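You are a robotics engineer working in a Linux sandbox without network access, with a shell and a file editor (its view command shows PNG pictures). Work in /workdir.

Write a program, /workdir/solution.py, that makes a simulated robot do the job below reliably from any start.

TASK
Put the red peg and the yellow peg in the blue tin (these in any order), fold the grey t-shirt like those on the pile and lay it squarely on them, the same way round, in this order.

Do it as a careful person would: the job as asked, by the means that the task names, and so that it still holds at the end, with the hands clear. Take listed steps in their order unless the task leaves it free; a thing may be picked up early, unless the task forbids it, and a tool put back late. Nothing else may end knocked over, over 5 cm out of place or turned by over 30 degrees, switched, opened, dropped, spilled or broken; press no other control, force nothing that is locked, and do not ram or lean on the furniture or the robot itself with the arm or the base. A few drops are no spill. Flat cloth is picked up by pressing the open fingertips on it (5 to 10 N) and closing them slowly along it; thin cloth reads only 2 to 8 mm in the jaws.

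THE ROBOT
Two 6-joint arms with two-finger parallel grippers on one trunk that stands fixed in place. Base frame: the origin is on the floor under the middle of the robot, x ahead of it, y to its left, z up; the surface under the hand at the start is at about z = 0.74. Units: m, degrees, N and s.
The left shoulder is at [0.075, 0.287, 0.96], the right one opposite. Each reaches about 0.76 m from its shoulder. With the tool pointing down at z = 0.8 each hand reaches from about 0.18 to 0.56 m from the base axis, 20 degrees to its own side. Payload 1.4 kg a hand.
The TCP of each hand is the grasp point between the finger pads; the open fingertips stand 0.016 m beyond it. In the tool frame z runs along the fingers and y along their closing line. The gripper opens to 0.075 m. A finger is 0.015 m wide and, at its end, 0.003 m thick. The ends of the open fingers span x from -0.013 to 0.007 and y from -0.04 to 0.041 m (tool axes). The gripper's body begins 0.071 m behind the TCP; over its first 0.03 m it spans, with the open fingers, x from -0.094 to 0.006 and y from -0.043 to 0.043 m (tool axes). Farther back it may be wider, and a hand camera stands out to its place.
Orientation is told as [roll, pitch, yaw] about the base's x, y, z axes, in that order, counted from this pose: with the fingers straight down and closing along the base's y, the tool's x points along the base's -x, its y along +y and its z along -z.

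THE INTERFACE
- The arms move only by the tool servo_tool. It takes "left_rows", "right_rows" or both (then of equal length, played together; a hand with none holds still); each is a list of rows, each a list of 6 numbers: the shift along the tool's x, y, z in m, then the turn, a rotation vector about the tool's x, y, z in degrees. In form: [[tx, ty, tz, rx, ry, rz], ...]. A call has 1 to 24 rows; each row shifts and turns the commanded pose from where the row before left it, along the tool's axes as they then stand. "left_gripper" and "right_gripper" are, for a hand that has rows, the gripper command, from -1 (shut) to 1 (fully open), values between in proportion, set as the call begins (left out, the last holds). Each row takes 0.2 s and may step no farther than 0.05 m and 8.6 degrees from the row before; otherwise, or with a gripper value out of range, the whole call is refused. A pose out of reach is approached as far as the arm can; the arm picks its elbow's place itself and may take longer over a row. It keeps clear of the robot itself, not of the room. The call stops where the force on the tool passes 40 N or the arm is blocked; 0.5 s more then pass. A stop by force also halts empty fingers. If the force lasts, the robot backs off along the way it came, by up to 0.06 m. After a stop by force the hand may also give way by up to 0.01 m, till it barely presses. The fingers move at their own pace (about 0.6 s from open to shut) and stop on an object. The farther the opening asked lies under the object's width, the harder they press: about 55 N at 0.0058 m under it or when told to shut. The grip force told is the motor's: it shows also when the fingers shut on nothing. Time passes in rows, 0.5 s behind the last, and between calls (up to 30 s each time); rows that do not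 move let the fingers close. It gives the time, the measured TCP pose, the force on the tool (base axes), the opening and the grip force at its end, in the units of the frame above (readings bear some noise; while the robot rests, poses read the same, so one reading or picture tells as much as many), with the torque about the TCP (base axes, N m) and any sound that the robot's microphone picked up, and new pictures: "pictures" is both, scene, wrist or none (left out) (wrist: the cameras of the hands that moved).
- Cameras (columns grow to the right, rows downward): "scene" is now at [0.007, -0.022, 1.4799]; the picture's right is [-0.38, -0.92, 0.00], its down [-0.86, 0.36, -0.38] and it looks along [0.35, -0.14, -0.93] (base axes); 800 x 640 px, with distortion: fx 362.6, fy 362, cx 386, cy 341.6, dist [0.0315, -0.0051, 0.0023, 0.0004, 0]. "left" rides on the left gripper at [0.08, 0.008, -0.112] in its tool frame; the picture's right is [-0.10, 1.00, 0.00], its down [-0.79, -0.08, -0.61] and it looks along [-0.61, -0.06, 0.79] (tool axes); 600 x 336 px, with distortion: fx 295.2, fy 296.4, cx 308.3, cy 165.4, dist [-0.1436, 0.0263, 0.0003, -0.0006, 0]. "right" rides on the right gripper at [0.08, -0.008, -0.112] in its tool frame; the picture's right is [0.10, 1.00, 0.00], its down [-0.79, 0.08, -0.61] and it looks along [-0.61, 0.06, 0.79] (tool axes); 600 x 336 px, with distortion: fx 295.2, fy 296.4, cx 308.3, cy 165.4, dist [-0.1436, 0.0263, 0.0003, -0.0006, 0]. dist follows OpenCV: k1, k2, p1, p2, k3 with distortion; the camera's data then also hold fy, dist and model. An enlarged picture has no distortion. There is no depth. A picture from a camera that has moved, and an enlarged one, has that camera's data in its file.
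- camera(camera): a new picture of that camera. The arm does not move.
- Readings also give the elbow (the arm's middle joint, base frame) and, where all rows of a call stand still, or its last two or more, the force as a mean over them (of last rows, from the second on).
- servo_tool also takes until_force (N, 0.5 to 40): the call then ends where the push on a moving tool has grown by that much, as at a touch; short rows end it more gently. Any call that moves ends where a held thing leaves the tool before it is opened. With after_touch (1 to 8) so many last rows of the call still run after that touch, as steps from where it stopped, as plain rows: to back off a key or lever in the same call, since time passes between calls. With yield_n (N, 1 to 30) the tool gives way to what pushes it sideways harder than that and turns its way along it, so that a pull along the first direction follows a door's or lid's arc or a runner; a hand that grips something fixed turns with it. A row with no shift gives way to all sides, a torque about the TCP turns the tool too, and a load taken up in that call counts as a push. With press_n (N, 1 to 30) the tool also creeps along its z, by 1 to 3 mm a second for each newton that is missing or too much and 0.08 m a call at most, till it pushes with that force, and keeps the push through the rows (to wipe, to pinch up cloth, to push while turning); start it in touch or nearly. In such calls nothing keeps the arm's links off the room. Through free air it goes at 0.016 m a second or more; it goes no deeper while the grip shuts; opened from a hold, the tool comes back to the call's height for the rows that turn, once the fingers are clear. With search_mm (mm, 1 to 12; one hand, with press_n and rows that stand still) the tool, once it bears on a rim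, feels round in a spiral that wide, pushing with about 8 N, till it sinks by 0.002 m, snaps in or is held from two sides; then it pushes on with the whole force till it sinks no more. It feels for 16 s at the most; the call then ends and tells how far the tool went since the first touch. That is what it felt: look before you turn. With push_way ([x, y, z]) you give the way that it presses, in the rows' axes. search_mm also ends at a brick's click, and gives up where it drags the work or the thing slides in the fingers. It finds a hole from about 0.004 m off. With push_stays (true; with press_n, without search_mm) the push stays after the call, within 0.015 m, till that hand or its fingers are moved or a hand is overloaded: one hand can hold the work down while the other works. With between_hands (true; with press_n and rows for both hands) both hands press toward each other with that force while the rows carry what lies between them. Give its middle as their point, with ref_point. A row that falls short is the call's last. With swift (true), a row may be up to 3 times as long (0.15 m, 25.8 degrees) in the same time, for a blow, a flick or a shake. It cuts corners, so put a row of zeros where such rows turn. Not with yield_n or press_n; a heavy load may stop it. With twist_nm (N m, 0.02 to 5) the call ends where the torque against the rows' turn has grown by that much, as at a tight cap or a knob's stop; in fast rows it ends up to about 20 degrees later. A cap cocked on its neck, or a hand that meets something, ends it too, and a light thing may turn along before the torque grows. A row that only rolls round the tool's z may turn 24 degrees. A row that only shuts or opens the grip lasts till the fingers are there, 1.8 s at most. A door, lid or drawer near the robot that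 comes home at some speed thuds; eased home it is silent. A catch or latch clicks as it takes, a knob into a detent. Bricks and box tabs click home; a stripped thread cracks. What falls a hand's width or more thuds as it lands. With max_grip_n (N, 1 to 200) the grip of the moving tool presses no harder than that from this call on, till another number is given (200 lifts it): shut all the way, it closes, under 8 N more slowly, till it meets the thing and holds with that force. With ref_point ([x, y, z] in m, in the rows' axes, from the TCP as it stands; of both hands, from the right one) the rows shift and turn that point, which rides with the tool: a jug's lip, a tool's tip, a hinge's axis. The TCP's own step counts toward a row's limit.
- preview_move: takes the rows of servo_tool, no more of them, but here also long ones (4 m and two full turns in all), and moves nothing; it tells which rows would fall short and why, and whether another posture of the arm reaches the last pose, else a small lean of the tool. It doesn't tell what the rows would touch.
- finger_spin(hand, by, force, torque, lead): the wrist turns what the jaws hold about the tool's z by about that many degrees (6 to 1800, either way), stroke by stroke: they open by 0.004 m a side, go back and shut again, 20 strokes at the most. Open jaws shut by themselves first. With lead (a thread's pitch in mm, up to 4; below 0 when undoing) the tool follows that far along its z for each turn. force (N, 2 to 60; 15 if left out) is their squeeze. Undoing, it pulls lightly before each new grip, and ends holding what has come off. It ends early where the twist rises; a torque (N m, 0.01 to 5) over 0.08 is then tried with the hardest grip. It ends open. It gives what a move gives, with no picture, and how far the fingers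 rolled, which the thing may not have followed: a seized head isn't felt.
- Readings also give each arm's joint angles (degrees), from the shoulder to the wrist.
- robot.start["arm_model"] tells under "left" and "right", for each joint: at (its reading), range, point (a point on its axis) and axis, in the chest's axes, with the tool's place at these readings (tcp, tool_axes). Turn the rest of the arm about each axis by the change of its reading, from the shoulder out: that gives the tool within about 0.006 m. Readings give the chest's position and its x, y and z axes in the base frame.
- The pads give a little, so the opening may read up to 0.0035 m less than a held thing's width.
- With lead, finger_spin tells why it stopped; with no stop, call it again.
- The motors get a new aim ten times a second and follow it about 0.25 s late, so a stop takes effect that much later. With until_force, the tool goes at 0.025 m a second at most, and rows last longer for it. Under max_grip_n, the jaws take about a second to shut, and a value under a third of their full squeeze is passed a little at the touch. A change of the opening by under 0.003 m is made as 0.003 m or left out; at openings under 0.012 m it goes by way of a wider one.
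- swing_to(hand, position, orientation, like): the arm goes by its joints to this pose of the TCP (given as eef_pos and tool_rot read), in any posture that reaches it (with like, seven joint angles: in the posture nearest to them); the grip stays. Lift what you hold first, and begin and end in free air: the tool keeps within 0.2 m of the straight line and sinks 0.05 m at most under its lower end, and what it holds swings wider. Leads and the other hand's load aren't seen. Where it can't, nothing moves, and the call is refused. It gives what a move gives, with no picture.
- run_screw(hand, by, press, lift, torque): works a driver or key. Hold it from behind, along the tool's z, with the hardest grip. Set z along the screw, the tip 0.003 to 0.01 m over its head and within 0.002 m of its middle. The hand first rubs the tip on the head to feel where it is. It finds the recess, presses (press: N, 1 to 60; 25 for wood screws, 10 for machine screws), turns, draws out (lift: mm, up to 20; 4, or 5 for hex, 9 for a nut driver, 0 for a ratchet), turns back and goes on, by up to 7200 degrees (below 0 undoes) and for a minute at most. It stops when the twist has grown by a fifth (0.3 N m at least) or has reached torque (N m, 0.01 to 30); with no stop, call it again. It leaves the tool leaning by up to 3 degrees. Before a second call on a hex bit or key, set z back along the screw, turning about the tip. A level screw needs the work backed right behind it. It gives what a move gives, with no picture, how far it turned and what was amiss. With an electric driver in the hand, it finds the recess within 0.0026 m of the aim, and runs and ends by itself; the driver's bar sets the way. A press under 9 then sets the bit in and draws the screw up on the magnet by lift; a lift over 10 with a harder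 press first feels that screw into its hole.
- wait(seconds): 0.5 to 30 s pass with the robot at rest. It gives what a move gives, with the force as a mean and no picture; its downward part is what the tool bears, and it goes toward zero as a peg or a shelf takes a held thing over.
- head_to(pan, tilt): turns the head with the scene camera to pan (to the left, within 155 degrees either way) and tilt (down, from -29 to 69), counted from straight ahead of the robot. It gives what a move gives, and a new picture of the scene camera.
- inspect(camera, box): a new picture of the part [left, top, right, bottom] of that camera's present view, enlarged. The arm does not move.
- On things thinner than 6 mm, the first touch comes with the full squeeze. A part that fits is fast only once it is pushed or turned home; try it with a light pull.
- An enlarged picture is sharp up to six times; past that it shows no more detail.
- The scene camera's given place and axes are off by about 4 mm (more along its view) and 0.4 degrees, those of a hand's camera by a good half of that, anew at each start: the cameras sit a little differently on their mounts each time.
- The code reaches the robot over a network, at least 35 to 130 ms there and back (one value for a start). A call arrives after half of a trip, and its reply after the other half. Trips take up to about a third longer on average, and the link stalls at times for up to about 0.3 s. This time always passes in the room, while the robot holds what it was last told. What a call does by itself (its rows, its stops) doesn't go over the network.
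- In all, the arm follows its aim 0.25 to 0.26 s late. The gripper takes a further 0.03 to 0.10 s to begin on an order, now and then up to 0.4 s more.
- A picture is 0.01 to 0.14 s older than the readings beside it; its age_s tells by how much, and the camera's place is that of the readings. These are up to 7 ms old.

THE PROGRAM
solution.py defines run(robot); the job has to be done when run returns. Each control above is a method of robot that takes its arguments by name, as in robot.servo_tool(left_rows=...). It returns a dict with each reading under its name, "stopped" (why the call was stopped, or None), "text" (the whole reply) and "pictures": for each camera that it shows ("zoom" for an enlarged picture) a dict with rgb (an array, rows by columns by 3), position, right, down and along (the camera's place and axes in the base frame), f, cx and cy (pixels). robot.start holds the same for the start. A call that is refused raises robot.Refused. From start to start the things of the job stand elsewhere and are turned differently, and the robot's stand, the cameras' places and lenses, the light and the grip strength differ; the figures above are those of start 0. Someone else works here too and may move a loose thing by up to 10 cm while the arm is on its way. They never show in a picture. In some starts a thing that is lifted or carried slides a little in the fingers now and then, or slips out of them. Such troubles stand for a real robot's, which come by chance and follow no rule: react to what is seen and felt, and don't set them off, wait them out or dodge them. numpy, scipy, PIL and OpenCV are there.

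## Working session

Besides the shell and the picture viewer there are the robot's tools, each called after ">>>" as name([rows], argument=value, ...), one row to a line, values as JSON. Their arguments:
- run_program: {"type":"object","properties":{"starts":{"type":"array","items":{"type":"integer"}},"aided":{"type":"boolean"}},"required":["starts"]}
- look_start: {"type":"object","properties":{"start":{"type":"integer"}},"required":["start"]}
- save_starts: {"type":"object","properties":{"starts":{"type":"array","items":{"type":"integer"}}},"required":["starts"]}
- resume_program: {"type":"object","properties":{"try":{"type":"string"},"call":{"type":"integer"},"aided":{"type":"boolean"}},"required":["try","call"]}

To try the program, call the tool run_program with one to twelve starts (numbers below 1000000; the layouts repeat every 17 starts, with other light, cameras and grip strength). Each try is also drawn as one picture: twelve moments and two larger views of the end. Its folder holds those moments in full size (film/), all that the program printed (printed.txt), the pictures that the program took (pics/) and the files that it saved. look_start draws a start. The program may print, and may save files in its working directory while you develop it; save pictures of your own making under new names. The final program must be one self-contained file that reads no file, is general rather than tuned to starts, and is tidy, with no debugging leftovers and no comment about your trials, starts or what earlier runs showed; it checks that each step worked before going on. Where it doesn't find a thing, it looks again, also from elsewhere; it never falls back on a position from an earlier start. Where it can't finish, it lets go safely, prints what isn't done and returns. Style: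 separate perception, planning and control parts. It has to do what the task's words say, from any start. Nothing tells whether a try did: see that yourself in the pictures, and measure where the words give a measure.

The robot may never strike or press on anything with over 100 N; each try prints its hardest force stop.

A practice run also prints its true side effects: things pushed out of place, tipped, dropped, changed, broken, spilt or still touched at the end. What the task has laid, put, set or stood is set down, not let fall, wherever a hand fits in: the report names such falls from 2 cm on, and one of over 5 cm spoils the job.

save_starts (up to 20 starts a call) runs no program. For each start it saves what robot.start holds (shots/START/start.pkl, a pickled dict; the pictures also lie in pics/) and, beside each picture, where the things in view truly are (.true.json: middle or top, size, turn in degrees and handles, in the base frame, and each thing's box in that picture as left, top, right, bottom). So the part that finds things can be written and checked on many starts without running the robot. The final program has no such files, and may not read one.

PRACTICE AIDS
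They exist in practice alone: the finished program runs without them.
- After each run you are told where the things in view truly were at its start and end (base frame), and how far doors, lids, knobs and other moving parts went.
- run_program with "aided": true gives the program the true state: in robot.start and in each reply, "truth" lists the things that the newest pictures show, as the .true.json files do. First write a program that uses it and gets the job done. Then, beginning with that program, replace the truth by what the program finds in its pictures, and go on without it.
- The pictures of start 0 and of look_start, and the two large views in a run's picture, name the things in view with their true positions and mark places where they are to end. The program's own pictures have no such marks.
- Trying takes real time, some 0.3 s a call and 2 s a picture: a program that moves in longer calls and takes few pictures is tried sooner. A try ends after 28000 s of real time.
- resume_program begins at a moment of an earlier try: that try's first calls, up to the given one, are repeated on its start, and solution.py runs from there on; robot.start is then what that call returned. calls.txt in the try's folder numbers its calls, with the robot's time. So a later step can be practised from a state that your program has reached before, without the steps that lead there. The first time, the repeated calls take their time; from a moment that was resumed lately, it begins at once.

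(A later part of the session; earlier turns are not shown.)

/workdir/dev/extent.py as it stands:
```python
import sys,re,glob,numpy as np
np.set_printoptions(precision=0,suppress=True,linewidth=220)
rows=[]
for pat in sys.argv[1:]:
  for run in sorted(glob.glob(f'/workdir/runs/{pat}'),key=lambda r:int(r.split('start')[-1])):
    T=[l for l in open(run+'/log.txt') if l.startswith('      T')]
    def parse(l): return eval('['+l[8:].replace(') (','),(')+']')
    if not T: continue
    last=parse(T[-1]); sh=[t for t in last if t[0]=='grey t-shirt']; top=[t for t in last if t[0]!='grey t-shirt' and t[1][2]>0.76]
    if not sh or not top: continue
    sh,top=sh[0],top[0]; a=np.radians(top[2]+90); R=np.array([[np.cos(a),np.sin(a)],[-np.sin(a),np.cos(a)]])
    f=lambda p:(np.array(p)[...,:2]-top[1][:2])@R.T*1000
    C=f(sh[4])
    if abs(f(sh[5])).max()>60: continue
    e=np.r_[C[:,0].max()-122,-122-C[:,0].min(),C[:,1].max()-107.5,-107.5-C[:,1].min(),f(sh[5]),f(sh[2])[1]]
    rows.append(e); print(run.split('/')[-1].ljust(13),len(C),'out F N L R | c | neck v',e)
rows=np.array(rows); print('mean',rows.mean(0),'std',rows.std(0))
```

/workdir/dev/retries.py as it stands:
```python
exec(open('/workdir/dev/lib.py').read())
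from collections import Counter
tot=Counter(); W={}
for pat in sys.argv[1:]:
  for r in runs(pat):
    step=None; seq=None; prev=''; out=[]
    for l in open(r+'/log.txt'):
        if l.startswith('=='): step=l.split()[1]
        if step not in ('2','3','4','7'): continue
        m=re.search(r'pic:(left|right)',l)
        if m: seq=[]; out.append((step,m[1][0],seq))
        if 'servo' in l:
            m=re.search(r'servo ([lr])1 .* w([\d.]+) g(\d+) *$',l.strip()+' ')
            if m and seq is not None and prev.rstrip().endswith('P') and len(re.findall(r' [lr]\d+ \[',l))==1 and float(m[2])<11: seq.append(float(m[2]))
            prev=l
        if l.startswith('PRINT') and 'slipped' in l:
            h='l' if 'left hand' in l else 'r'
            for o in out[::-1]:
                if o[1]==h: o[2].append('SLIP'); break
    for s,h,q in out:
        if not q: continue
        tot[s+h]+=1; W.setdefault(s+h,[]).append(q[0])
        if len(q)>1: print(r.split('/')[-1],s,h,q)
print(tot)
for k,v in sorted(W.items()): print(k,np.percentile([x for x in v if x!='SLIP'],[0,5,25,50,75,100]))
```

>>> run_program(starts=[6,102,103,104,106,107,109,110,111,112,113,115], aided=true)

```text
start 6: the program ran to its end; ended at 413 s after 243 calls; force stops 0; side effects: none; picture: runs/057_start6/film.png
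truly, at the start (base frame, m): red peg middle [0.344, 0.055, 0.748], turned -80.0 degrees; peg tin top [0.644, 0.169, 0.744], turned -77.0 degrees; yellow peg middle [0.417, 0.078, 0.748], turned -73.0 degrees; grey t-shirt middle [0.444, -0.18, 0.742], its own corners (two of the hem, then the upper outer ends) [[0.184, -0.362, 0.742], [0.184, 0.002, 0.743], [0.571, 0.095, 0.743], [0.571, -0.455, 0.743]], the middle of its top edge [0.668, -0.18, 0.742], 100% lying open; hessian middle [0.332, 0.334, 0.759], its own corners [[0.314, 0.443, 0.743], [0.346, 0.346, 0.743], [0.417, 0.236, 0.743], [0.229, 0.319, 0.743]], 35% lying open; short fence middle [0.53, 0.37, 0.758], turned -90.0 degrees; blue tin middle [0.644, 0.169, 0.757], turned -77.0 degrees; short fence middle [0.58, 0.37, 0.758], turned -90.0 degrees
truly, at the end (base frame, m): red peg middle [0.634, 0.19, 0.752], turned 10.0 degrees; peg tin top [0.644, 0.169, 0.744], turned -77.0 degrees; yellow peg middle [0.644, 0.157, 0.752], turned 2.0 degrees; grey t-shirt middle [0.299, -0.547, 0.792], its own corners (two of the hem, then the upper outer ends) [[0.446, -0.537, 0.794], [0.422, -0.618, 0.794], [0.313, -0.506, 0.794], [0.288, -0.582, 0.796]], the middle of its top edge [0.396, -0.574, 0.787], 30% lying open; hessian middle [0.332, 0.334, 0.759], its own corners [[0.314, 0.443, 0.743], [0.346, 0.346, 0.743], [0.417, 0.236, 0.743], [0.229, 0.319, 0.743]], 35% lying open; folded grey t-shirt middle [0.33, -0.547, 0.771], turned -104.0 degrees; folded grey t-shirt middle [0.338, -0.56, 0.75], turned -107.0 degrees; short fence middle [0.53, 0.37, 0.758], turned -90.0 degrees; long fence middle [0.495, 0.635, 0.759], turned -90.0 degrees; short fence middle [0.58, 0.37, 0.758], turned -90.0 degrees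; long fence middle [0.545, 0.635, 0.758], turned -90.0 degrees

start 102: the program ran to its end; ended at 393 s after 238 calls; force stops 0; side effects: none; picture: runs/057_start102/film.png
truly, at the start (base frame, m): red peg middle [0.343, 0.074, 0.748], turned -112.0 degrees; peg tin top [0.628, 0.171, 0.744], turned -102.0 degrees; yellow peg middle [0.43, 0.079, 0.748], turned -90.0 degrees; grey t-shirt middle [0.444, -0.18, 0.742], its own corners (two of the hem, then the upper outer ends) [[0.184, -0.362, 0.742], [0.184, 0.002, 0.743], [0.571, 0.095, 0.743], [0.571, -0.455, 0.743]], the middle of its top edge [0.668, -0.18, 0.742], 100% lying open; hessian middle [0.332, 0.334, 0.759], its own corners [[0.314, 0.443, 0.743], [0.346, 0.346, 0.743], [0.417, 0.236, 0.743], [0.229, 0.319, 0.743]], 35% lying open; long fence middle [0.495, 0.635, 0.759], turned -90.0 degrees; long fence middle [0.545, 0.635, 0.758], turned -90.0 degrees; short fence middle [0.53, 0.37, 0.758], turned -90.0 degrees; short fence middle [0.58, 0.37, 0.758], turned -90.0 degrees; casting frame leaflet middle [0.734, 0.555, 0.873], turned -90.0 degrees; folded grey t-shirt middle [0.317, -0.538, 0.771], turned -91.0 degrees
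truly, at the end (base frame, m): red peg middle [0.627, 0.189, 0.752], turned -6.0 degrees; peg tin top [0.635, 0.169, 0.744], turned -99.0 degrees; yellow peg middle [0.63, 0.158, 0.752], turned -8.0 degrees; grey t-shirt middle [0.305, -0.54, 0.792], its own corners (two of the hem, then the upper outer ends) [[0.435, -0.494, 0.791], [0.433, -0.58, 0.793], [0.297, -0.514, 0.799], [0.323, -0.576, 0.789]], the middle of its top edge [0.412, -0.541, 0.787], 30% lying open; hessian middle [0.332, 0.334, 0.759], its own corners [[0.314, 0.443, 0.743], [0.346, 0.346, 0.743], [0.417, 0.236, 0.743], [0.229, 0.319, 0.743]], 35% lying open; folded grey t-shirt middle [0.317, -0.538, 0.771], turned -91.0 degrees; folded grey t-shirt middle [0.326, -0.547, 0.75], turned -93.0 degrees; short fence middle [0.53, 0.37, 0.758], turned -90.0 degrees; long fence middle [0.495, 0.635, 0.759], turned -90.0 degrees; short fence middle [0.58, 0.37, 0.758], turned -90.0 degrees; long fence middle [0.545, 0.635, 0.758], turned -90.0 degrees

start 103: the program ran to its end; ended at 366 s after 222 calls; force stops 0; side effects: none; picture: runs/057_start103/film.png
truly, at the start (base frame, m): red peg middle [0.329, 0.105, 0.748], turned 145.0 degrees; peg tin top [0.618, 0.217, 0.744], turned -102.0 degrees; yellow peg middle [0.476, 0.113, 0.748], turned -65.0 degrees; grey t-shirt middle [0.494, -0.13, 0.742], its own corners (two of the hem, then the upper outer ends) [[0.234, -0.312, 0.742], [0.234, 0.052, 0.743], [0.621, 0.145, 0.743], [0.621, -0.405, 0.743]], the middle of its top edge [0.718, -0.13, 0.742], 100% lying open; hessian middle [0.382, 0.384, 0.759], its own corners [[0.364, 0.493, 0.743], [0.396, 0.396, 0.743], [0.467, 0.286, 0.743], [0.279, 0.369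, 0.743]], 35% lying open; blue tin middle [0.618, 0.217, 0.757], turned -102.0 degrees; short fence middle [0.58, 0.42, 0.758], turned -90.0 degrees; short fence middle [0.63, 0.42, 0.758], turned -90.0 degrees; folded grey t-shirt middle [0.389, -0.505, 0.771], turned -81.0 degrees
truly, at the end (base frame, m): red peg middle [0.617, 0.233, 0.752], turned 177.0 degrees; peg tin top [0.619, 0.22, 0.744], turned -102.0 degrees; yellow peg middle [0.606, 0.2, 0.752], turned -8.0 degrees; grey t-shirt middle [0.367, -0.505, 0.793], its own corners (two of the hem, then the upper outer ends) [[0.489, -0.448, 0.797], [0.501, -0.518, 0.795], [0.342, -0.491, 0.8], [0.325, -0.489, 0.795]], the middle of its top edge [0.475, -0.483, 0.787], 29% lying open; hessian middle [0.382, 0.384, 0.759], its own corners [[0.364, 0.493, 0.743], [0.396, 0.396, 0.743], [0.467, 0.286, 0.743], [0.279, 0.369, 0.743]], 35% lying open; folded grey t-shirt middle [0.389, -0.505, 0.771], turned -81.0 degrees; folded grey t-shirt middle [0.403, -0.504, 0.75], turned -83.0 degrees; short fence middle [0.58, 0.42, 0.758], turned -90.0 degrees

start 104: the program ran to its end; ended at 376 s after 233 calls; force stops 0; side effects: none; picture: runs/057_start104/film.png
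truly, at the start (base frame, m): red peg middle [0.373, 0.106, 0.748], turned -114.0 degrees; peg tin top [0.744, 0.129, 0.744], turned -102.0 degrees; yellow peg middle [0.466, 0.129, 0.748], turned -73.0 degrees; grey t-shirt middle [0.494, -0.13, 0.742], its own corners (two of the hem, then the upper outer ends) [[0.234, -0.312, 0.742], [0.234, 0.052, 0.743], [0.621, 0.145, 0.743], [0.621, -0.405, 0.743]], the middle of its top edge [0.718, -0.13, 0.742], 100% lying open; hessian middle [0.382, 0.384, 0.759], its own corners [[0.364, 0.493, 0.743], [0.396, 0.396, 0.743], [0.467, 0.286, 0.743], [0.279, 0.369, 0.743]], 35% lying open
truly, at the end (base frame, m): red peg middle [0.752, 0.149, 0.752], turned -7.0 degrees; peg tin top [0.744, 0.129, 0.744], turned -102.0 degrees; yellow peg middle [0.738, 0.119, 0.752], turned -11.0 degrees; grey t-shirt middle [0.392, -0.493, 0.794], its own corners (two of the hem, then the upper outer ends) [[0.519, -0.481, 0.794], [0.525, -0.571, 0.791], [0.383, -0.478, 0.791], [0.389, -0.51, 0.788]], the middle of its top edge [0.496, -0.503, 0.787], 29% lying open; hessian middle [0.382, 0.384, 0.759], its own corners [[0.364, 0.493, 0.743], [0.396, 0.396, 0.743], [0.467, 0.286, 0.743], [0.279, 0.369, 0.743]], 35% lying open; folded grey t-shirt middle [0.404, -0.501, 0.771], turned -93.0 degrees; folded grey t-shirt middle [0.413, -0.512, 0.75], turned -96.0 degrees; short fence middle [0.58, 0.42, 0.758], turned -90.0 degrees

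start 106: the program ran to its end; ended at 410 s after 231 calls; force stops 0; side effects: none; picture: runs/057_start106/film.png
truly, at the start (base frame, m): red peg middle [0.332, 0.068, 0.748], turned -30.0 degrees; peg tin top [0.622, 0.171, 0.744], turned -95.0 degrees; yellow peg middle [0.44, 0.09, 0.748], turned -89.0 degrees; grey t-shirt middle [0.444, -0.18, 0.742], its own corners (two of the hem, then the upper outer ends) [[0.184, -0.362, 0.742], [0.184, 0.002, 0.743], [0.571, 0.095, 0.743], [0.571, -0.455, 0.743]], the middle of its top edge [0.668, -0.18, 0.742], 100% lying open; hessian middle [0.332, 0.334, 0.759], its own corners [[0.314, 0.443, 0.743], [0.346, 0.346, 0.743], [0.417, 0.236, 0.743], [0.229, 0.319, 0.743]], 35% lying open; blue tin middle [0.622, 0.171, 0.757], turned -95.0 degrees; short fence middle [0.53, 0.37, 0.758], turned -90.0 degrees; short fence middle [0.58, 0.37, 0.758], turned -90.0 degrees; folded grey t-shirt middle [0.384, -0.571, 0.771], turned -89.0 degrees; folded grey t-shirt middle [0.393, -0.578, 0.75], turned -92.0 degrees
truly, at the end (base frame, m): red peg middle [0.616, 0.182, 0.752], turned -4.0 degrees; peg tin top [0.628, 0.17, 0.744], turned -92.0 degrees; yellow peg middle [0.625, 0.151, 0.752], turned 6.0 degrees; grey t-shirt middle [0.357, -0.577, 0.793], its own corners (two of the hem, then the upper outer ends) [[0.487, -0.549, 0.792], [0.485, -0.624, 0.792], [0.353, -0.544, 0.793], [0.323, -0.521, 0.796]], the middle of its top edge [0.47, -0.571, 0.787], 29% lying open; hessian middle [0.332, 0.334, 0.759], its own corners [[0.314, 0.443, 0.743], [0.346, 0.346, 0.743], [0.417, 0.236, 0.743], [0.229, 0.319, 0.743]], 35% lying open; short fence middle [0.53, 0.37, 0.758], turned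 -90.0 degrees; folded grey t-shirt middle [0.383, -0.571, 0.771], turned -89.0 degrees; folded grey t-shirt middle [0.393, -0.578, 0.75], turned -92.0 degrees; long fence middle [0.495, 0.635, 0.759], turned -90.0 degrees; short fence middle [0.58, 0.37, 0.758], turned -90.0 degrees; long fence middle [0.545, 0.635, 0.758], turned -90.0 degrees

start 107: the program ran to its end; ended at 488 s after 286 calls; force stops 0; side effects: none; picture: runs/057_start107/film.png
truly, at the start (base frame, m): red peg middle [0.237, 0.036, 0.748], turned -25.0 degrees; peg tin top [0.586, 0.18, 0.744], turned -97.0 degrees; yellow peg middle [0.376, 0.063, 0.748], turned -90.0 degrees; grey t-shirt middle [0.444, -0.18, 0.742], its own corners (two of the hem, then the upper outer ends) [[0.184, -0.362, 0.742], [0.184, 0.002, 0.743], [0.571, 0.095, 0.743], [0.571, -0.455, 0.743]], the middle of its top edge [0.668, -0.18, 0.742], 100% lying open; hessian middle [0.332, 0.334, 0.759], its own corners [[0.314, 0.443, 0.743], [0.346, 0.346, 0.743], [0.417, 0.236, 0.743], [0.229, 0.319, 0.743]], 35% lying open; blue tin middle [0.586, 0.18, 0.757], turned -97.0 degrees; short fence middle [0.53, 0.37, 0.758], turned -90.0 degrees; short fence middle [0.58, 0.37, 0.758], turned -90.0 degrees
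truly, at the end (base frame, m): red peg middle [0.585, 0.196, 0.752], turned -10.0 degrees; peg tin top [0.586, 0.18, 0.744], turned -97.0 degrees; yellow peg middle [0.581, 0.171, 0.752], turned -6.0 degrees; grey t-shirt middle [0.413, -0.59, 0.791], its own corners (two of the hem, then the upper outer ends) [[0.483, -0.579, 0.791], [0.416, -0.67, 0.79], [0.485, -0.603, 0.782], [0.425, -0.557, 0.799]], the middle of its top edge [0.534, -0.659, 0.742], 31% lying open; hessian middle [0.332, 0.334, 0.759], its own corners [[0.314, 0.443, 0.743], [0.346, 0.346, 0.743], [0.417, 0.236, 0.743], [0.229, 0.319, 0.743]], 35% lying open; folded grey t-shirt middle [0.39, -0.578, 0.771], turned -89.0 degrees; short fence middle [0.53, 0.37, 0.758], turned -90.0 degrees; folded grey t-shirt middle [0.4, -0.586, 0.75], turned -92.0 degrees; long fence middle [0.495, 0.635, 0.759], turned -90.0 degrees; short fence middle [0.58, 0.37, 0.758], turned -90.0 degrees; long fence middle [0.545, 0.635, 0.758], turned -90.0 degrees
While trying to fold its shoulders over: the shirt slipped out of the right hand.
While trying to fold its shoulders over: the shirt is not where it was seen.

start 109: the program ran to its end; ended at 376 s after 223 calls; force stops 0; side effects: none; picture: runs/057_start109/film.png
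truly, at the start (base frame, m): red peg middle [0.335, 0.014, 0.748], turned -121.0 degrees; peg tin top [0.688, 0.079, 0.744], turned -115.0 degrees; yellow peg middle [0.402, 0.022, 0.748], turned -86.0 degrees; grey t-shirt middle [0.444, -0.23, 0.742], its own corners (two of the hem, then the upper outer ends) [[0.184, -0.412, 0.742], [0.184, -0.048, 0.743], [0.571, 0.045, 0.743], [0.571, -0.505, 0.743]], the middle of its top edge [0.668, -0.23, 0.742], 100% lying open; hessian middle [0.332, 0.284, 0.759], its own corners [[0.314, 0.393, 0.743], [0.346, 0.296, 0.743], [0.417, 0.186, 0.743], [0.229, 0.269, 0.743]], 35% lying open; folded grey t-shirt middle [0.359, -0.607, 0.771], turned -99.0 degrees; folded grey t-shirt middle [0.367, -0.623, 0.75], turned -101.0 degrees; short fence middle [0.53, 0.32, 0.758], turned -90.0 degrees
truly, at the end (base frame, m): red peg middle [0.684, 0.09, 0.752], turned -33.0 degrees; peg tin top [0.686, 0.079, 0.744], turned -116.0 degrees; yellow peg middle [0.674, 0.063, 0.752], turned -40.0 degrees; grey t-shirt middle [0.335, -0.601, 0.794], its own corners (two of the hem, then the upper outer ends) [[0.479, -0.593, 0.797], [0.467, -0.66, 0.796], [0.326, -0.601, 0.787], [0.267, -0.583, 0.786]], the middle of its top edge [0.44, -0.615, 0.79], 29% lying open; hessian middle [0.333, 0.284, 0.759], its own corners [[0.314, 0.393, 0.743], [0.346, 0.296, 0.743], [0.417, 0.186, 0.743], [0.229, 0.269, 0.743]], 35% lying open; folded grey t-shirt middle [0.359, -0.607, 0.771], turned -99.0 degrees; folded grey t-shirt middle [0.367, -0.623, 0.75], turned -101.0 degrees; long fence middle [0.495, 0.585, 0.759], turned -90.0 degrees; short fence middle [0.53, 0.32, 0.758], turned -90.0 degrees; long fence middle [0.545, 0.585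, 0.758], turned -90.0 degrees; short fence middle [0.58, 0.32, 0.758], turned -90.0 degrees

start 110: the program ran to its end; ended at 392 s after 231 calls; force stops 0; side effects: none; picture: runs/057_start110/film.png
truly, at the start (base frame, m): red peg middle [0.429, 0.123, 0.748], turned -99.0 degrees; peg tin top [0.797, 0.155, 0.744], turned -57.0 degrees; yellow peg middle [0.501, 0.135, 0.748], turned -89.0 degrees; grey t-shirt middle [0.544, -0.13, 0.742], its own corners (two of the hem, then the upper outer ends) [[0.284, -0.312, 0.742], [0.284, 0.052, 0.743], [0.671, 0.145, 0.743], [0.671, -0.405, 0.743]], the middle of its top edge [0.768, -0.13, 0.742], 100% lying open; hessian middle [0.432, 0.384, 0.759], its own corners [[0.414, 0.493, 0.743], [0.446, 0.396, 0.743], [0.517, 0.286, 0.743], [0.329, 0.369, 0.743]], 35% lying open; short fence middle [0.63, 0.42, 0.758], turned -90.0 degrees; folded grey t-shirt middle [0.411, -0.484, 0.771], turned -96.0 degrees; folded grey t-shirt middle [0.419, -0.498, 0.75], turned -98.0 degrees; short fence middle [0.68, 0.42, 0.758], turned -90.0 degrees
truly, at the end (base frame, m): red peg middle [0.78, 0.159, 0.752], turned -18.0 degrees; peg tin top [0.794, 0.154, 0.744], turned -56.0 degrees; yellow peg middle [0.78, 0.139, 0.752], turned -24.0 degrees; grey t-shirt middle [0.404, -0.484, 0.793], its own corners (two of the hem, then the upper outer ends) [[0.533, -0.466, 0.794], [0.525, -0.544, 0.795], [0.41, -0.447, 0.801], [0.418, -0.475, 0.794]], the middle of its top edge [0.505, -0.513, 0.787], 29% lying open; hessian middle [0.432, 0.384, 0.759], its own corners [[0.414, 0.493, 0.743], [0.446, 0.396, 0.743], [0.517, 0.286, 0.743], [0.329, 0.369, 0.743]], 35% lying open; folded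 grey t-shirt middle [0.411, -0.484, 0.771], turned -96.0 degrees; folded grey t-shirt middle [0.419, -0.498, 0.75], turned -98.0 degrees

start 111: the program ran to its end; ended at 380 s after 225 calls; force stops 0; side effects: none; picture: runs/057_start111/film.png
truly, at the start (base frame, m): red peg middle [0.312, 0.053, 0.748], turned -75.0 degrees; peg tin top [0.662, 0.122, 0.744], turned -90.0 degrees; yellow peg middle [0.45, 0.089, 0.748], turned -84.0 degrees; grey t-shirt middle [0.444, -0.18, 0.742], its own corners (two of the hem, then the upper outer ends) [[0.184, -0.362, 0.742], [0.184, 0.002, 0.743], [0.571, 0.095, 0.743], [0.571, -0.455, 0.743]], the middle of its top edge [0.668, -0.18, 0.742], 100% lying open; hessian middle [0.332, 0.334, 0.759], its own corners [[0.314, 0.443, 0.743], [0.346, 0.346, 0.743], [0.417, 0.236, 0.743], [0.229, 0.319, 0.743]], 35% lying open; short fence middle [0.53, 0.37, 0.758], turned -90.0 degrees; blue tin middle [0.662, 0.122, 0.757], turned -90.0 degrees; short fence middle [0.58, 0.37, 0.758], turned -90.0 degrees; folded grey t-shirt middle [0.304, -0.494, 0.771], turned -85.0 degrees
truly, at the end (base frame, m): red peg middle [0.651, 0.143, 0.752], turned -2.0 degrees; peg tin top [0.662, 0.122, 0.744], turned -90.0 degrees; yellow peg middle [0.654, 0.11, 0.752], turned -5.0 degrees; grey t-shirt middle [0.289, -0.501, 0.793], its own corners (two of the hem, then the upper outer ends) [[0.411, -0.448, 0.792], [0.413, -0.531, 0.792], [0.289, -0.452, 0.801], [0.309, -0.541, 0.789]], the middle of its top edge [0.397, -0.496, 0.787], 28% lying open; hessian middle [0.332, 0.334, 0.759], its own corners [[0.314, 0.443, 0.743], [0.346, 0.346, 0.743], [0.417, 0.236, 0.743], [0.229, 0.319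, 0.743]], 35% lying open; folded grey t-shirt middle [0.304, -0.494, 0.771], turned -85.0 degrees; folded grey t-shirt middle [0.317, -0.498, 0.75], turned -88.0 degrees; short fence middle [0.53, 0.37, 0.758], turned -90.0 degrees; long fence middle [0.495, 0.635, 0.759], turned -90.0 degrees; short fence middle [0.58, 0.37, 0.758], turned -90.0 degrees; long fence middle [0.545, 0.635, 0.758], turned -90.0 degrees

start 112: the program ran to its end; ended at 386 s after 229 calls; force stops 0; side effects: none; picture: runs/057_start112/film.png
truly, at the start (base frame, m): red peg middle [0.286, 0.092, 0.748], turned 147.0 degrees; peg tin top [0.635, 0.219, 0.744], turned -109.0 degrees; yellow peg middle [0.377, 0.097, 0.748], turned -95.0 degrees; grey t-shirt middle [0.444, -0.13, 0.742], its own corners (two of the hem, then the upper outer ends) [[0.184, -0.312, 0.742], [0.184, 0.052, 0.743], [0.571, 0.145, 0.743], [0.571, -0.405, 0.743]], the middle of its top edge [0.668, -0.13, 0.742], 100% lying open; hessian middle [0.332, 0.384, 0.759], its own corners [[0.314, 0.493, 0.743], [0.346, 0.396, 0.743], [0.417, 0.286, 0.743], [0.229, 0.369, 0.743]], 35% lying open; blue tin middle [0.635, 0.219, 0.757], turned -109.0 degrees; short fence middle [0.53, 0.42, 0.758], turned -90.0 degrees
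truly, at the end (base frame, m): red peg middle [0.642, 0.231, 0.752], turned -176.0 degrees; peg tin top [0.636, 0.219, 0.744], turned -109.0 degrees; yellow peg middle [0.628, 0.194, 0.752], turned -6.0 degrees; grey t-shirt middle [0.307, -0.518, 0.794], its own corners (two of the hem, then the upper outer ends) [[0.426, -0.458, 0.792], [0.429, -0.537, 0.794], [0.3, -0.469, 0.804], [0.286, -0.477, 0.793]], the middle of its top edge [0.409, -0.521, 0.788], 27% lying open; hessian middle [0.332, 0.384, 0.759], its own corners [[0.314, 0.493, 0.743], [0.346, 0.396, 0.743], [0.417, 0.286, 0.743], [0.229, 0.369, 0.743]], 35% lying open; folded grey t-shirt middle [0.322, -0.505, 0.771], turned -80.0 degrees; folded grey t-shirt middle [0.336, -0.504, 0.75], turned -83.0 degrees; short fence middle [0.53, 0.42, 0.758], turned -90.0 degrees; short fence middle [0.58, 0.42, 0.758], turned -90.0 degrees; long fence middle [0.495, 0.685, 0.759], turned -90.0 degrees

start 113: the program ran to its end; ended at 382 s after 218 calls; force stops 0; side effects: red peg was let fall 3 cm into its place; yellow peg was let fall 2 cm into its place; picture: runs/057_start113/film.png
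truly, at the start (base frame, m): red peg middle [0.355, 0.135, 0.748], turned -117.0 degrees; yellow peg middle [0.467, 0.122, 0.748], turned -110.0 degrees; grey t-shirt middle [0.494, -0.13, 0.742], its own corners (two of the hem, then the upper outer ends) [[0.234, -0.312, 0.742], [0.234, 0.052, 0.743], [0.621, 0.145, 0.743], [0.621, -0.405, 0.743]], the middle of its top edge [0.718, -0.13, 0.742], 100% lying open; hessian middle [0.382, 0.384, 0.759], its own corners [[0.364, 0.493, 0.743], [0.396, 0.396, 0.743], [0.467, 0.286, 0.743], [0.279, 0.369, 0.743]], 35% lying open; short fence middle [0.58, 0.42, 0.758], turned -90.0 degrees
truly, at the end (base frame, m): red peg middle [0.73, 0.214, 0.752], turned -163.0 degrees; peg tin top [0.729, 0.19, 0.744], turned -74.0 degrees; yellow peg middle [0.74, 0.188, 0.752], turned -2.0 degrees; grey t-shirt middle [0.365, -0.507, 0.793], its own corners (two of the hem, then the upper outer ends) [[0.498, -0.474, 0.794], [0.489, -0.557, 0.793], [0.372, -0.47, 0.799], [0.372, -0.476, 0.789]], the middle of its top edge [0.472, -0.503, 0.787], 29% lying open; hessian middle [0.382, 0.384, 0.759], its own corners [[0.364, 0.493, 0.743], [0.396, 0.396, 0.743], [0.467, 0.286, 0.743], [0.279, 0.369, 0.743]], 35% lying open; folded grey t-shirt middle [0.38, -0.502, 0.771], turned -96.0 degrees; folded grey t-shirt middle [0.389, -0.516, 0.75], turned -99.0 degrees; short fence middle [0.58, 0.42, 0.758], turned -90.0 degrees

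start 115: the program ran to its end; ended at 372 s after 222 calls; force stops 0; side effects: red peg was let fall 4 cm into its place; picture: runs/057_start115/film.png
truly, at the start (base frame, m): red peg middle [0.319, 0.139, 0.748], turned -24.0 degrees; peg tin top [0.698, 0.186, 0.744], turned -85.0 degrees; yellow peg middle [0.423, 0.103, 0.748], turned -78.0 degrees; grey t-shirt middle [0.494, -0.13, 0.742], its own corners (two of the hem, then the upper outer ends) [[0.234, -0.312, 0.742], [0.234, 0.052, 0.743], [0.621, 0.145, 0.743], [0.621, -0.405, 0.743]], the middle of its top edge [0.718, -0.13, 0.742], 100% lying open; hessian middle [0.382, 0.384, 0.759], its own corners [[0.364, 0.493, 0.743], [0.396, 0.396, 0.743], [0.467, 0.286, 0.743], [0.279, 0.369, 0.743]], 35% lying open; short fence middle [0.58, 0.42, 0.758], turned -90.0 degrees; blue tin middle [0.698, 0.186, 0.757], turned -85.0 degrees; short fence middle [0.63, 0.42, 0.758], turned -90.0 degrees
truly, at the end (base frame, m): red peg middle [0.704, 0.198, 0.752], turned 21.0 degrees; peg tin top [0.698, 0.186, 0.744], turned -85.0 degrees; yellow peg middle [0.691, 0.174, 0.752], turned 5.0 degrees; grey t-shirt middle [0.393, -0.506, 0.793], its own corners (two of the hem, then the upper outer ends) [[0.522, -0.481, 0.798], [0.521, -0.553, 0.792], [0.389, -0.491, 0.787], [0.355, -0.489, 0.787]], the middle of its top edge [0.505, -0.505, 0.787], 29% lying open; hessian middle [0.382, 0.384, 0.759], its own corners [[0.364, 0.493, 0.743], [0.396, 0.396, 0.743], [0.467, 0.286, 0.743], [0.279, 0.369, 0.743]], 35% lying open; folded grey t-shirt middle [0.419, -0.514, 0.771], turned -91.0 degrees; short fence middle [0.58, 0.42, 0.758], turned -90.0 degrees; folded grey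 t-shirt middle [0.428, -0.524, 0.75], turned -94.0 degrees
```

```bash
cd /workdir; python dev/extent.py '057_start*'; python dev/retries.py '057_start*' | head -1; python dev/offs.py '057_start*' | tail -2; python dev/stages.py '057_start*' 0.17 0.00115 end:0 4; awk '/^== 4/{f=1} f' runs/057_start107/log.txt | grep -v "^      T\|^      d" | cut -c1-180 | grep -v "wait\|inspe\|camer" | head -90
```

```text
057_start6    4 out F N L R | c | neck v [-11.  15.  -6.   2. -30.  -7. -10.]
057_start102  4 out F N L R | c | neck v [ -1.  -2.   3.  -6. -12.  -2.  -1.]
057_start103  4 out F N L R | c | neck v [ -7.   7.   7.  -5. -22.   3.   8.]
057_start104  4 out F N L R | c | neck v [  6. -10.  -0.   1. -12.   7.   3.]
057_start106  4 out F N L R | c | neck v [-14.   8. -14.   8. -26.  -6.  -2.]
057_start107  4 out F N L R | c | neck v [ 41.   6.  15.  56.  23. -12. -84.]
057_start109  4 out F N L R | c | neck v [ -1.   4.  -2.  -6. -25.   2.   5.]
057_start110  4 out F N L R | c | neck v [  4. -12.  -3.  -4.  -7.  -1. -19.]
057_start111  4 out F N L R | c | neck v [ -9.   2.  -4.   2. -16.  -6. -10.]
057_start112  4 out F N L R | c | neck v [ -7.   0. -18.   6. -17. -10. -31.]
057_start113  4 out F N L R | c | neck v [ -5.   2.  -2.  -1. -14.  -7.   9.]
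057_start115  4 out F N L R | c | neck v [-16.  10.  -1.  -6. -26.   8.  10.]
mean [ -2.   2.  -2.   4. -15.  -3. -10.] std [14.  7.  8. 16. 13.  6. 25.]
057_start107 4 r [1.8, 'SLIP']
mean       3    5  193 |    4   -3  208 |    7   -3  203 |    8   -3  206 |   -2   -4  208
std        4    4    7 |   11    4    4 |   12    4    8 |   12    3    6 |    9    4    4
== 4 fold its shoulders over; after call 115; tin=Box([0.5862 0.1823],-7.2,[0.104 0.094]) shirt=Frame([ 0.2324 -0.0341],-2.7) bundle=None pile=None
   > fit_box: Box([ 0.3922 -0.5687],-0.9,[0.226  0.2067])
   > fit_box: Box([0.5464 0.3647],89.9,[0.2018 0.0871])
   > find_pile: (Box([ 0.3982 -0.5688],-0.9,[0.244 0.215]), Outline(area 0.0463))
   > fit_box: Box([ 0.3925 -0.5686],-0.8,[0.2225 0.2066])
   > find_pile: (Box([ 0.3997 -0.5687],-0.8,[0.244 0.215]), Outline(area 0.0458))
   > find_shirt: Outline(area 0.0989)
   > fit_box: Box([ 0.4684 -0.0437],-3.5,[0.473  0.2088])
119  183.6 servo r24 [ 0.364 -0.07   0.862] [-7. -9.  0.] F[-2. -2. -0.] w75.0 g0 
120  184.7 servo r3 [ 0.343 -0.039  0.782] [ -3. -11.  -0.] F[-0. -1.  1.] w75.0 g0 
121  186.3 servo r5 [ 0.345 -0.034  0.74 ] [ -3. -10.   1.] F[-0. -1. 11.] w75.0 g0 P 
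122  187.2 servo r2 [ 0.345 -0.034  0.741] [ -3. -10.   1.] F[-0. -1.  9.] w75.0 g0 P 
123  190.2 servo r12 [ 0.243 -0.031  0.742] [ -3. -10.   1.] F[ 4.  0. 10.] w75.0 g0 P 
124  191.6 servo r4 [ 0.244 -0.028  0.804] [-4. -9.  1.] F[-1.  0. -1.] w75.0 g0 
125  196.9 servo r24 [ 0.123 -0.565  0.965] [-82.   9.  -1.] F[ 0. -1. -1.] w75.0 g0 
126  198.1 servo r3 [ 0.064 -0.57   0.975] [-89.  11.  -1.] F[ 1. -2.  2.] w75.0 g0 
   > find_shirt: Outline(area 0.0862)
   > fit_box: Box([ 0.3724 -0.0463],-5.3,[0.4716 0.21  ])
128  203.4 servo l22 [0.585 0.01  0.795] [-67.  37.  -3.] F[-4.  2.  0.] w36.0 g0 
   > fit [ -3.  10. -10.] [2.9 0.7 0.4] 127 0.92 
   > depth_on_cloth: 0.021999999999999992
131  205.7 servo l3 [ 0.599 -0.005  0.775] [-69.  42.  -3.] F[-4.  2.  0.] w36.0 g0 
132  207.1 servo l4 [ 0.595 -0.005  0.752] [-68.  42.  -5.] F[ 1. -0.  3.] w36.0 g0 P 
133  208.0 servo l2 [ 0.596 -0.008  0.75 ] [-68.  43.  -5.] F[-0.  1.  6.] w36.0 g0 P 
134  209.7 servo l1 [ 0.597 -0.011  0.749] [-69.  44.  -5.] F[-6.  3.  7.] w12.4 g1 P 
135  215.2 servo l1 [ 0.597 -0.013  0.749] [-69.  45.  -5.] F[ 1. -0.  8.] w4.8 g12 
136  220.8 servo r24 [ 0.568 -0.199  0.871] [58. 24.  1.] F[-5. -1. -2.] w36.0 g0 
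137  222.2 servo r4 [ 0.572 -0.135  0.802] [68. 25.  3.] F[-0.  0.  0.] w36.0 g0 
   > fit [-20.   3.  -4.] [-0.8 -1.7  0.1] 92 0.85 
   > depth_on_cloth: 0.021999999999999992
140  224.5 servo r3 [ 0.602 -0.144  0.766] [63. 31.  5.] F[ 0. -1.  1.] w36.0 g0 
141  225.9 servo r4 [ 0.6   -0.141  0.745] [61. 31.  6.] F[ 2. -1.  6.] w35.8 g0 P 
142  226.8 servo r2 [ 0.6   -0.141  0.744] [61. 31.  6.] F[-0. -2.  7.] w35.8 g0 P 
143  228.6 servo r1 [ 0.6   -0.139  0.743] [61. 32.  7.] F[-3. -2.  7.] w12.2 g2 P 
144  233.7 servo r1 [ 0.602 -0.136  0.743] [61. 33.  7.] F[-5. -1.  8.] w1.8 g58 
145  236.7 servo l11 [ 0.608 -0.009  0.956] [-75.  44.  17.] F[ 4. -2.  0.] w4.6 g10 r11 [ 0.608 -0.143  0.947] [59. 38. -6.] F[ 2.  1. -1.] w0.0 g25 
146  237.6 servo r1 [ 0.61  -0.142  0.952] [59. 39. -7.] F[-4. -0. -1.] w24.0 g0 
147  239.0 servo r4 [ 0.609 -0.144  1.014] [58. 48. -6.] F[3. 1. 0.] w24.0 g0 
148  242.2 servo l13 [ 0.597 -0.008  0.764] [-69.  42.  -1.] F[ 3. -1.  1.] w4.6 g11 
149  242.9 servo l1 [ 0.598 -0.007  0.762] [-68.  43.  -0.] F[ 3. -0.  4.] w4.6 g11 
PRINT While trying to fold its shoulders over: the shirt slipped out of the right hand.
150  243.7 servo l1 [ 0.599 -0.006  0.762] [-68.  43.  -0.] F[-3.  2.  4.] w4.6 g11 
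151  244.6 servo l1 [ 0.599 -0.007  0.763] [-68.  43.  -0.] F[-4.  2.  2.] w20.4 g0 
152  246.2 servo l4 [ 0.602 -0.005  0.824] [-69.  44.   1.] F[ 1. -0. -1.] w20.6 g0 
153  247.2 servo r1 [ 0.609 -0.143  1.015] [58. 48. -6.] F[5. 0. 2.] w40.0 g0 
154  248.7 servo r4 [ 0.609 -0.145  1.083] [58. 58. -6.] F[-2. -0. -0.] w40.0 g0 
155  254.0 servo l24 [0.293 0.417 0.974] [12. 13. -1.] F[2. 1. 0.] w20.6 g0 r24 [ 0.116 -0.57   0.971] [-75.  14.   0.] F[ 0. -0.  1.] w40.0 g0 
156  255.2 servo l3 [0.251 0.42  0.986] [20. 10. -1.] F[2. 1. 2.] w20.6 g0 r3 [ 0.073 -0.568  0.96 ] [-87.   9.   1.] F[-0.  2. -1.] w40.0 g0 
   > find_shirt: Outline(area 0.0805)
   > fit_box: Box([ 0.4687 -0.0081],7.3,[0.406  0.2088])
158  260.8 servo r24 [ 0.35  -0.059  0.859] [ 4. -9.  0.] F[-3. -2. -0.] w75.0 g0 
159  262.0 servo r3 [ 0.326 -0.031  0.779] [  7. -11.  -0.] F[ 0. -0.  0.] w75.0 g0 
160  263.6 servo r5 [ 0.33  -0.023  0.741] [  7. -10.   0.] F[ 0. -2. 11.] w75.0 g0 P 
161  264.5 servo r2 [ 0.329 -0.023  0.741] [  7. -10.   0.] F[4. 2. 9.] w75.0 g0 P 
162  266.1 servo r5 [ 0.295 -0.024  0.742] [  7. -10.   0.] F[ 5.  1. 10.] w75.0 g0 P 
163  267.4 servo r4 [ 0.298 -0.019  0.803] [ 7. -9.  1.] F[-0.  0. -2.] w75.0 g0 
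164  272.8 servo r24 [ 0.122 -0.568  0.964] [-81.   9.  -1.] F[-0. -1.  1.] w75.0 g0 
165  274.0 servo r3 [ 0.064 -0.571  0.975] [-89.  11.  -1.] F[-0. -2.  1.] w75.0 g0 
   > find_shirt: Outline(area 0.0809)
   > fit_box: Box([ 0.4401 -0.011 ],6.5,[0.4136 0.2082])
167  278.6 servo l19 [0.544 0.071 0.796] [-65.  24.  -3.] F[-1.  1.  1.] w35.5 g0 
   > fit [14. 13. -5.] [2.2 1.3 1.8] 109 0.96 
   > depth_on_cloth: 0.027999999999999997
170  281.0 servo l3 [0.532 0.053 0.763] [-68.  27.  -4.] F[ 4. -2. -0.] w35.5 g0 
171  282.4 servo l4 [0.537 0.049 0.751] [-69.  28.  -3.] F[ 0. -0.  2.] w35.5 g0 P 
172  283.4 servo l2 [0.538 0.049 0.749] [-69.  28.  -3.] F[-1.  0.  3.] w35.5 g0 P 
173  284.8 servo l1 [0.54  0.047 0.747] [-69.  29.  -2.] F[-2.  2.  9.] w11.8 g0 P 
174  290.3 servo l1 [0.539 0.046 0.747] [-69.  29.  -2.] F[-0.  1.  9.] w4.6 g17 
175  295.9 servo r24 [ 0.62  -0.21   0.882] [45. 38.  1.] F[-4.  1. -1.] w36.0 g0 
176  297.6 servo r6 [ 0.613 -0.06   0.805] [64. 40.  3.] F[-0.  1.  0.] w36.0 g0 
   > fit [0. 0. 0.] [0. 0. 0.] 123 0.55 UNTRUSTED
179  301.7 servo r11 [ 0.613 -0.069  0.833] [64. 40.  3.] F[ 4.  1. -1.] w36.0 g0 
   > fit [0. 0. 0.] [0. 0. 0.] 135 0.64 UNTRUSTED
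PRINT While trying to fold its shoulders over: the shirt is not where it was seen.
182  303.6 servo l1 [0.539 0.046 0.747] [-69.  29.  -2.] F[-1.  1.  9.] w4.6 g16 
183  304.6 servo l1 [0.541 0.046 0.747] [-70.  29.  -2.] F[0. 0. 6.] w20.6 g0 
184  306.0 servo l4 [0.54  0.045 0.805] [-70.  29.  -2.] F[ 1. -0. -1.] w20.6 g0 
185  306.9 servo r1 [ 0.619 -0.068  0.838] [65. 42.  1.] F[ 1.  1. -0.] w52.0 g0 
186  308.3 servo r4 [ 0.617 -0.066  0.902] [66. 44. -2.] F[2. 0. 0.] w52.0 g0 
187  313.7 servo l24 [0.337 0.396 0.96 ] [ 0. 15. -1.] F[2. 0. 1.] w20.6 g0 r24 [ 0.186 -0.568  0.955] [-56.  18.  -0.] F[ 0. -2.  1.] w52.0 g0 
188  315.4 servo l6 [0.253 0.42  0.987] [19. 11. -0.] F[2. 1. 1.] w20.6 g0 r6 [ 0.065 -0.565  0.968] [-88.  11.   0.] F[ 0.  3. -1.] w52.0 g0 
   > find_shirt: Outline(area 0.0801)
   > fit_box: Box([ 0.4409 -0.0112],6.2,[0.4128 0.2084])
190  321.1 servo r24 [ 0.32  -0.058  0.861] [ 2. -9.  1.] F[-2. -2. -0.] w75.0 g0 
191  322.2 servo r3 [ 0.295 -0.03   0.78 ] [  6. -11.  -0.] F[-1.  0.  1.] w75.0 g0 
192  323.8 servo r5 [ 0.297 -0.024  0.741] [  6. -10.   0.] F[ 2.  0. 12.] w75.0 g0 P 
193  324.8 servo r2 [ 0.297 -0.024  0.741] [  6. -10.   0.] F[ 2. -1. 10.] w75.0 g0 P 
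194  326.1 servo r4 [ 0.269 -0.024  0.742] [  6. -10.   0.] F[4. 1. 9.] w75.0 g0 P 
195  327.5 servo r4 [ 0.27  -0.02   0.803] [ 7. -9.  1.] F[ 0. -1. -1.] w75.0 g0 
196  332.9 servo r24 [ 0.121 -0.567  0.963] [-81.   9.  -0.] F[ 0. -1.  2.] w75.0 g0 
```

View /workdir/tmp/a.png

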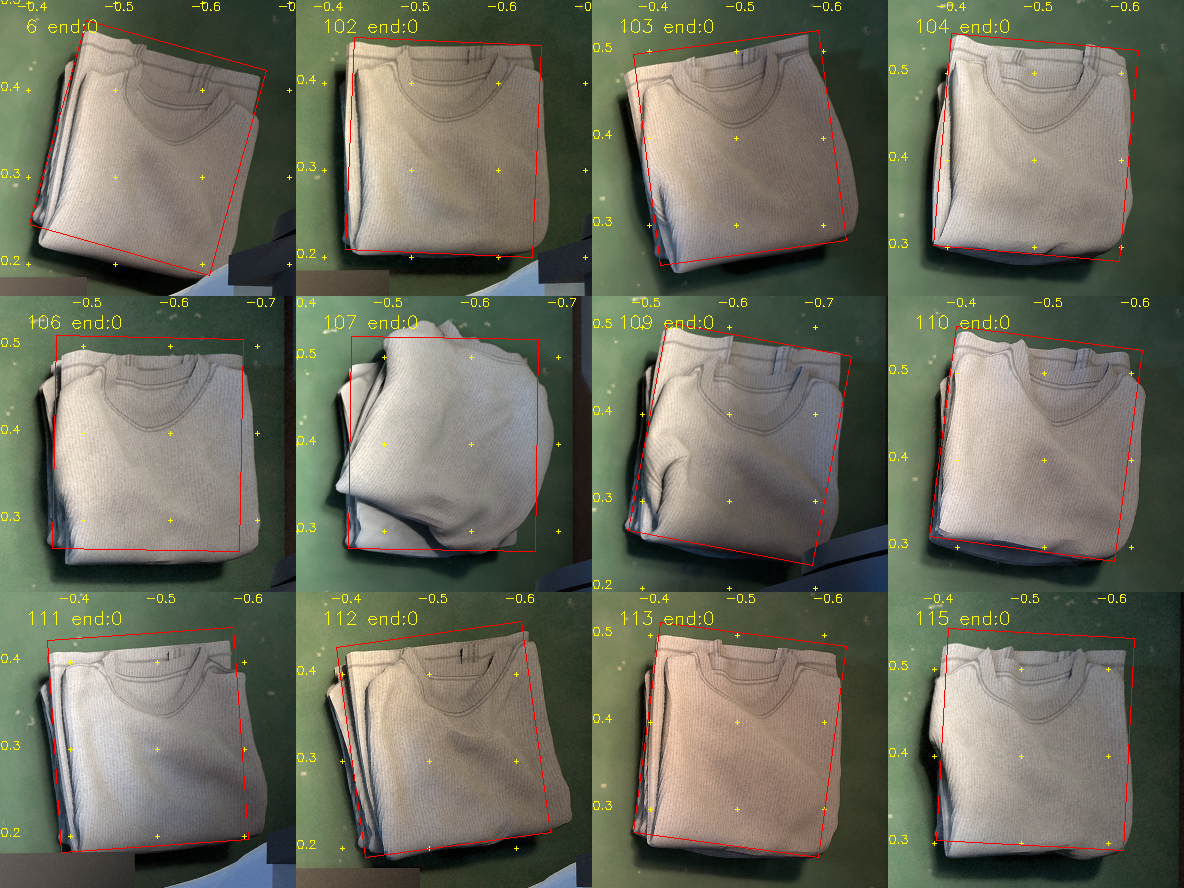

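```bash
cd /workdir && cat dev/retries.py; python dev/retries.py '04[4-6]_start*' '05*_start*' | cut -c1-150
```

```text
exec(open('/workdir/dev/lib.py').read())
from collections import Counter
tot=Counter(); W={}
for pat in sys.argv[1:]:
  for r in runs(pat):
    step=None; seq=None; prev=''; out=[]
    for l in open(r+'/log.txt'):
        if l.startswith('=='): step=l.split()[1]
        if step not in ('2','3','4','7'): continue
        m=re.search(r'pic:(left|right)',l)
        if m: seq=[]; out.append((step,m[1][0],seq))
        if 'servo' in l:
            m=re.search(r'servo ([lr])1 .* w([\d.]+) g(\d+) *$',l.strip()+' ')
            if m and seq is not None and prev.rstrip().endswith('P') and len(re.findall(r' [lr]\d+ \[',l))==1 and float(m[2])<11: seq.append(float(m[2]))
            prev=l
        if l.startswith('PRINT') and 'slipped' in l:
            h='l' if 'left hand' in l else 'r'
            for o in out[::-1]:
                if o[1]==h: o[2].append('SLIP'); break
    for s,h,q in out:
        if not q: continue
        tot[s+h]+=1; W.setdefault(s+h,[]).append(q[0])
        if len(q)>1: print(r.split('/')[-1],s,h,q)
print(tot)
for k,v in sorted(W.items()): print(k,np.percentile([x for x in v if x!='SLIP'],[0,5,25,50,75,100]))
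044_start2 4 r [0.0, 3.8]
044_start4 4 l [0.0, 2.6]
044_start12 3 r [0.6, 1.6]
044_start17 4 l [0.0, 1.6]
045_start0 4 l [0.0, 3.6]
045_start4 4 l [1.7, 'SLIP']
045_start4 4 r [0.0, 1.2, 'SLIP']
045_start17 4 l [0.0, 0.0, 2.6]
046_start0 4 l [0.0, 1.6]
046_start2 4 r [0.0, 1.8]
046_start4 4 l [0.0, 2.3]
046_start5 4 r [0.0, 2.2]
046_start8 4 r [2.1, 'SLIP']
046_start12 3 r [1.1, 1.8]
046_start12 4 r [0.0, 1.6]
046_start17 4 l [0.0, 1.6]
046_start17 4 r [0.0, 2.6]
046_start22 4 l [0.6, 3.5]
046_start36 4 r [0.0, 2.2]
046_start39 4 r [1.0, 0.0, 2.2]
050_start0 4 l [0.0, 3.9]
050_start4 4 l [0.0, 2.3]
050_start12 3 r [1.3, 1.1, 0.0]
050_start17 4 r [0.0, 0.0, 4.2]
050_start36 4 r [1.1, 1.7]
055_start6 2 l [1.0, 0.0, 0.0]
055_start6 2 l [0.0, 0.0, 0.0]
055_start6 2 l [0.0, 0.0, 0.0]
055_start6 2 l [0.0, 0.0, 0.0]
055_start6 2 l [0.0, 0.0, 0.0]
055_start14 2 r [0.0, 3.4]
055_start25 4 r [0.0, 2.9]
057_start107 4 r [1.8, 'SLIP']
Counter({'3l': 88, '2r': 87, '2l': 87, '4r': 87, '4l': 86, '3r': 84, '7r': 79})
2l [0.   1.15 2.   2.6  3.   4.1 ]
2r [0.  1.9 2.5 3.5 4.  4.7]
3l [1.6 1.8 2.3 3.1 3.5 4.5]
3r [0.6 1.3 2.  2.7 3.3 4.1]
4l [0.  0.  1.8 3.5 3.9 5.5]
4r [0.  0.  2.  3.2 3.8 4.9]
7r [0.9 4.8 5.9 6.2 6.7 7.5]
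```

```bash
cd /workdir && python dev/handview.py 057_start107/4,5,6,7 && cp tmp/a.png tmp/b.png && cat dev/stages.py | head -30
```

```text
057:107 4 left ['fit [ -3.  10. -10.] [2.9 0.7 0.4] 127 0.92', 'depth_on_cloth: 0.021999999999999992']
057:107 4 right ['fit [-20.   3.  -4.] [-0.8 -1.7  0.1] 92 0.85', 'depth_on_cloth: 0.021999999999999992']
057:107 4 left ['fit [14. 13. -5.] [2.2 1.3 1.8] 109 0.96', 'depth_on_cloth: 0.027999999999999997']
057:107 4 right ['fit [0. 0. 0.] [0. 0. 0.] 123 0.55 UNTRUSTED']
import sys,re; sys.path.insert(0,'/workdir/dev')
from util import *
# usage: stages.py runpattern half res  step:index ...   (pictures of the shirt, centred on what was found)
pat,half,res=sys.argv[1],float(sys.argv[2]),float(sys.argv[3]); want=[w.split(':') for w in sys.argv[4:] if ':' in w]
cols=[int(w) for w in sys.argv[4:] if ':' not in w]
ims=[]
for run in sorted(glob.glob(f'/workdir/runs/{pat}'),key=lambda r:int(r.split('start')[-1].split('_')[0])):
    files=sorted(glob.glob(run+'/pics/*zoom.png')); L=open(run+'/log.txt').read().split('\n')
    shots={}; k=0; step=None; pile=None
    for n,l in enumerate(L):
        if l.startswith('=='):
            step=l.split()[1].strip(';'); m=re.search(r'pile=Box\(\[\s*(\S+)\s+(\S+?)\s*\],(\S+?),',l); pile=m and [float(x) for x in m.groups()]
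        if 'pic:zoom' in l:
            nxt=' '.join(x for x in L[n+1:n+5] if x.startswith('   >'))
            m=re.search(r'> (find_\w+|fit_box): \(?(?:Box|Frame)\(\[\s*(\S+)\s+(\S+?)\s*\],([-\d.]+)',nxt)
            if step=='end' and pile: c=pile[:2]
            elif 'find_pile' in nxt: c=None
            elif m: c=[float(m[2])+(0.24 if 'shirt' in m[1] else 0.1 if 'hem' in m[1] else 0),float(m[3])]
            elif step=='end': c=[0.45,-0.06]
            else: c=None
            if c and k<len(files): shots.setdefault(step,[]).append((files[k],c,pile))
            k+=1
    for s,i in want:
        try: f,c,pile=shots[s][int(i)]
        except (KeyError,IndexError): ims.append(np.zeros((10,10,3),np.uint8)); continue
        hx,hy=half,min(half,0.2)
        z=0.79 if s=='end' and pile else 0.748
        im=top(load(f),z,(c[0]-hx,c[0]+hx),(c[1]-hy,c[1]+hy),res=res)
        im=np.uint8(np.clip(im*(235./max(np.percentile(im,99.3),1)),0,255))
        if s=='end' and pile:
```

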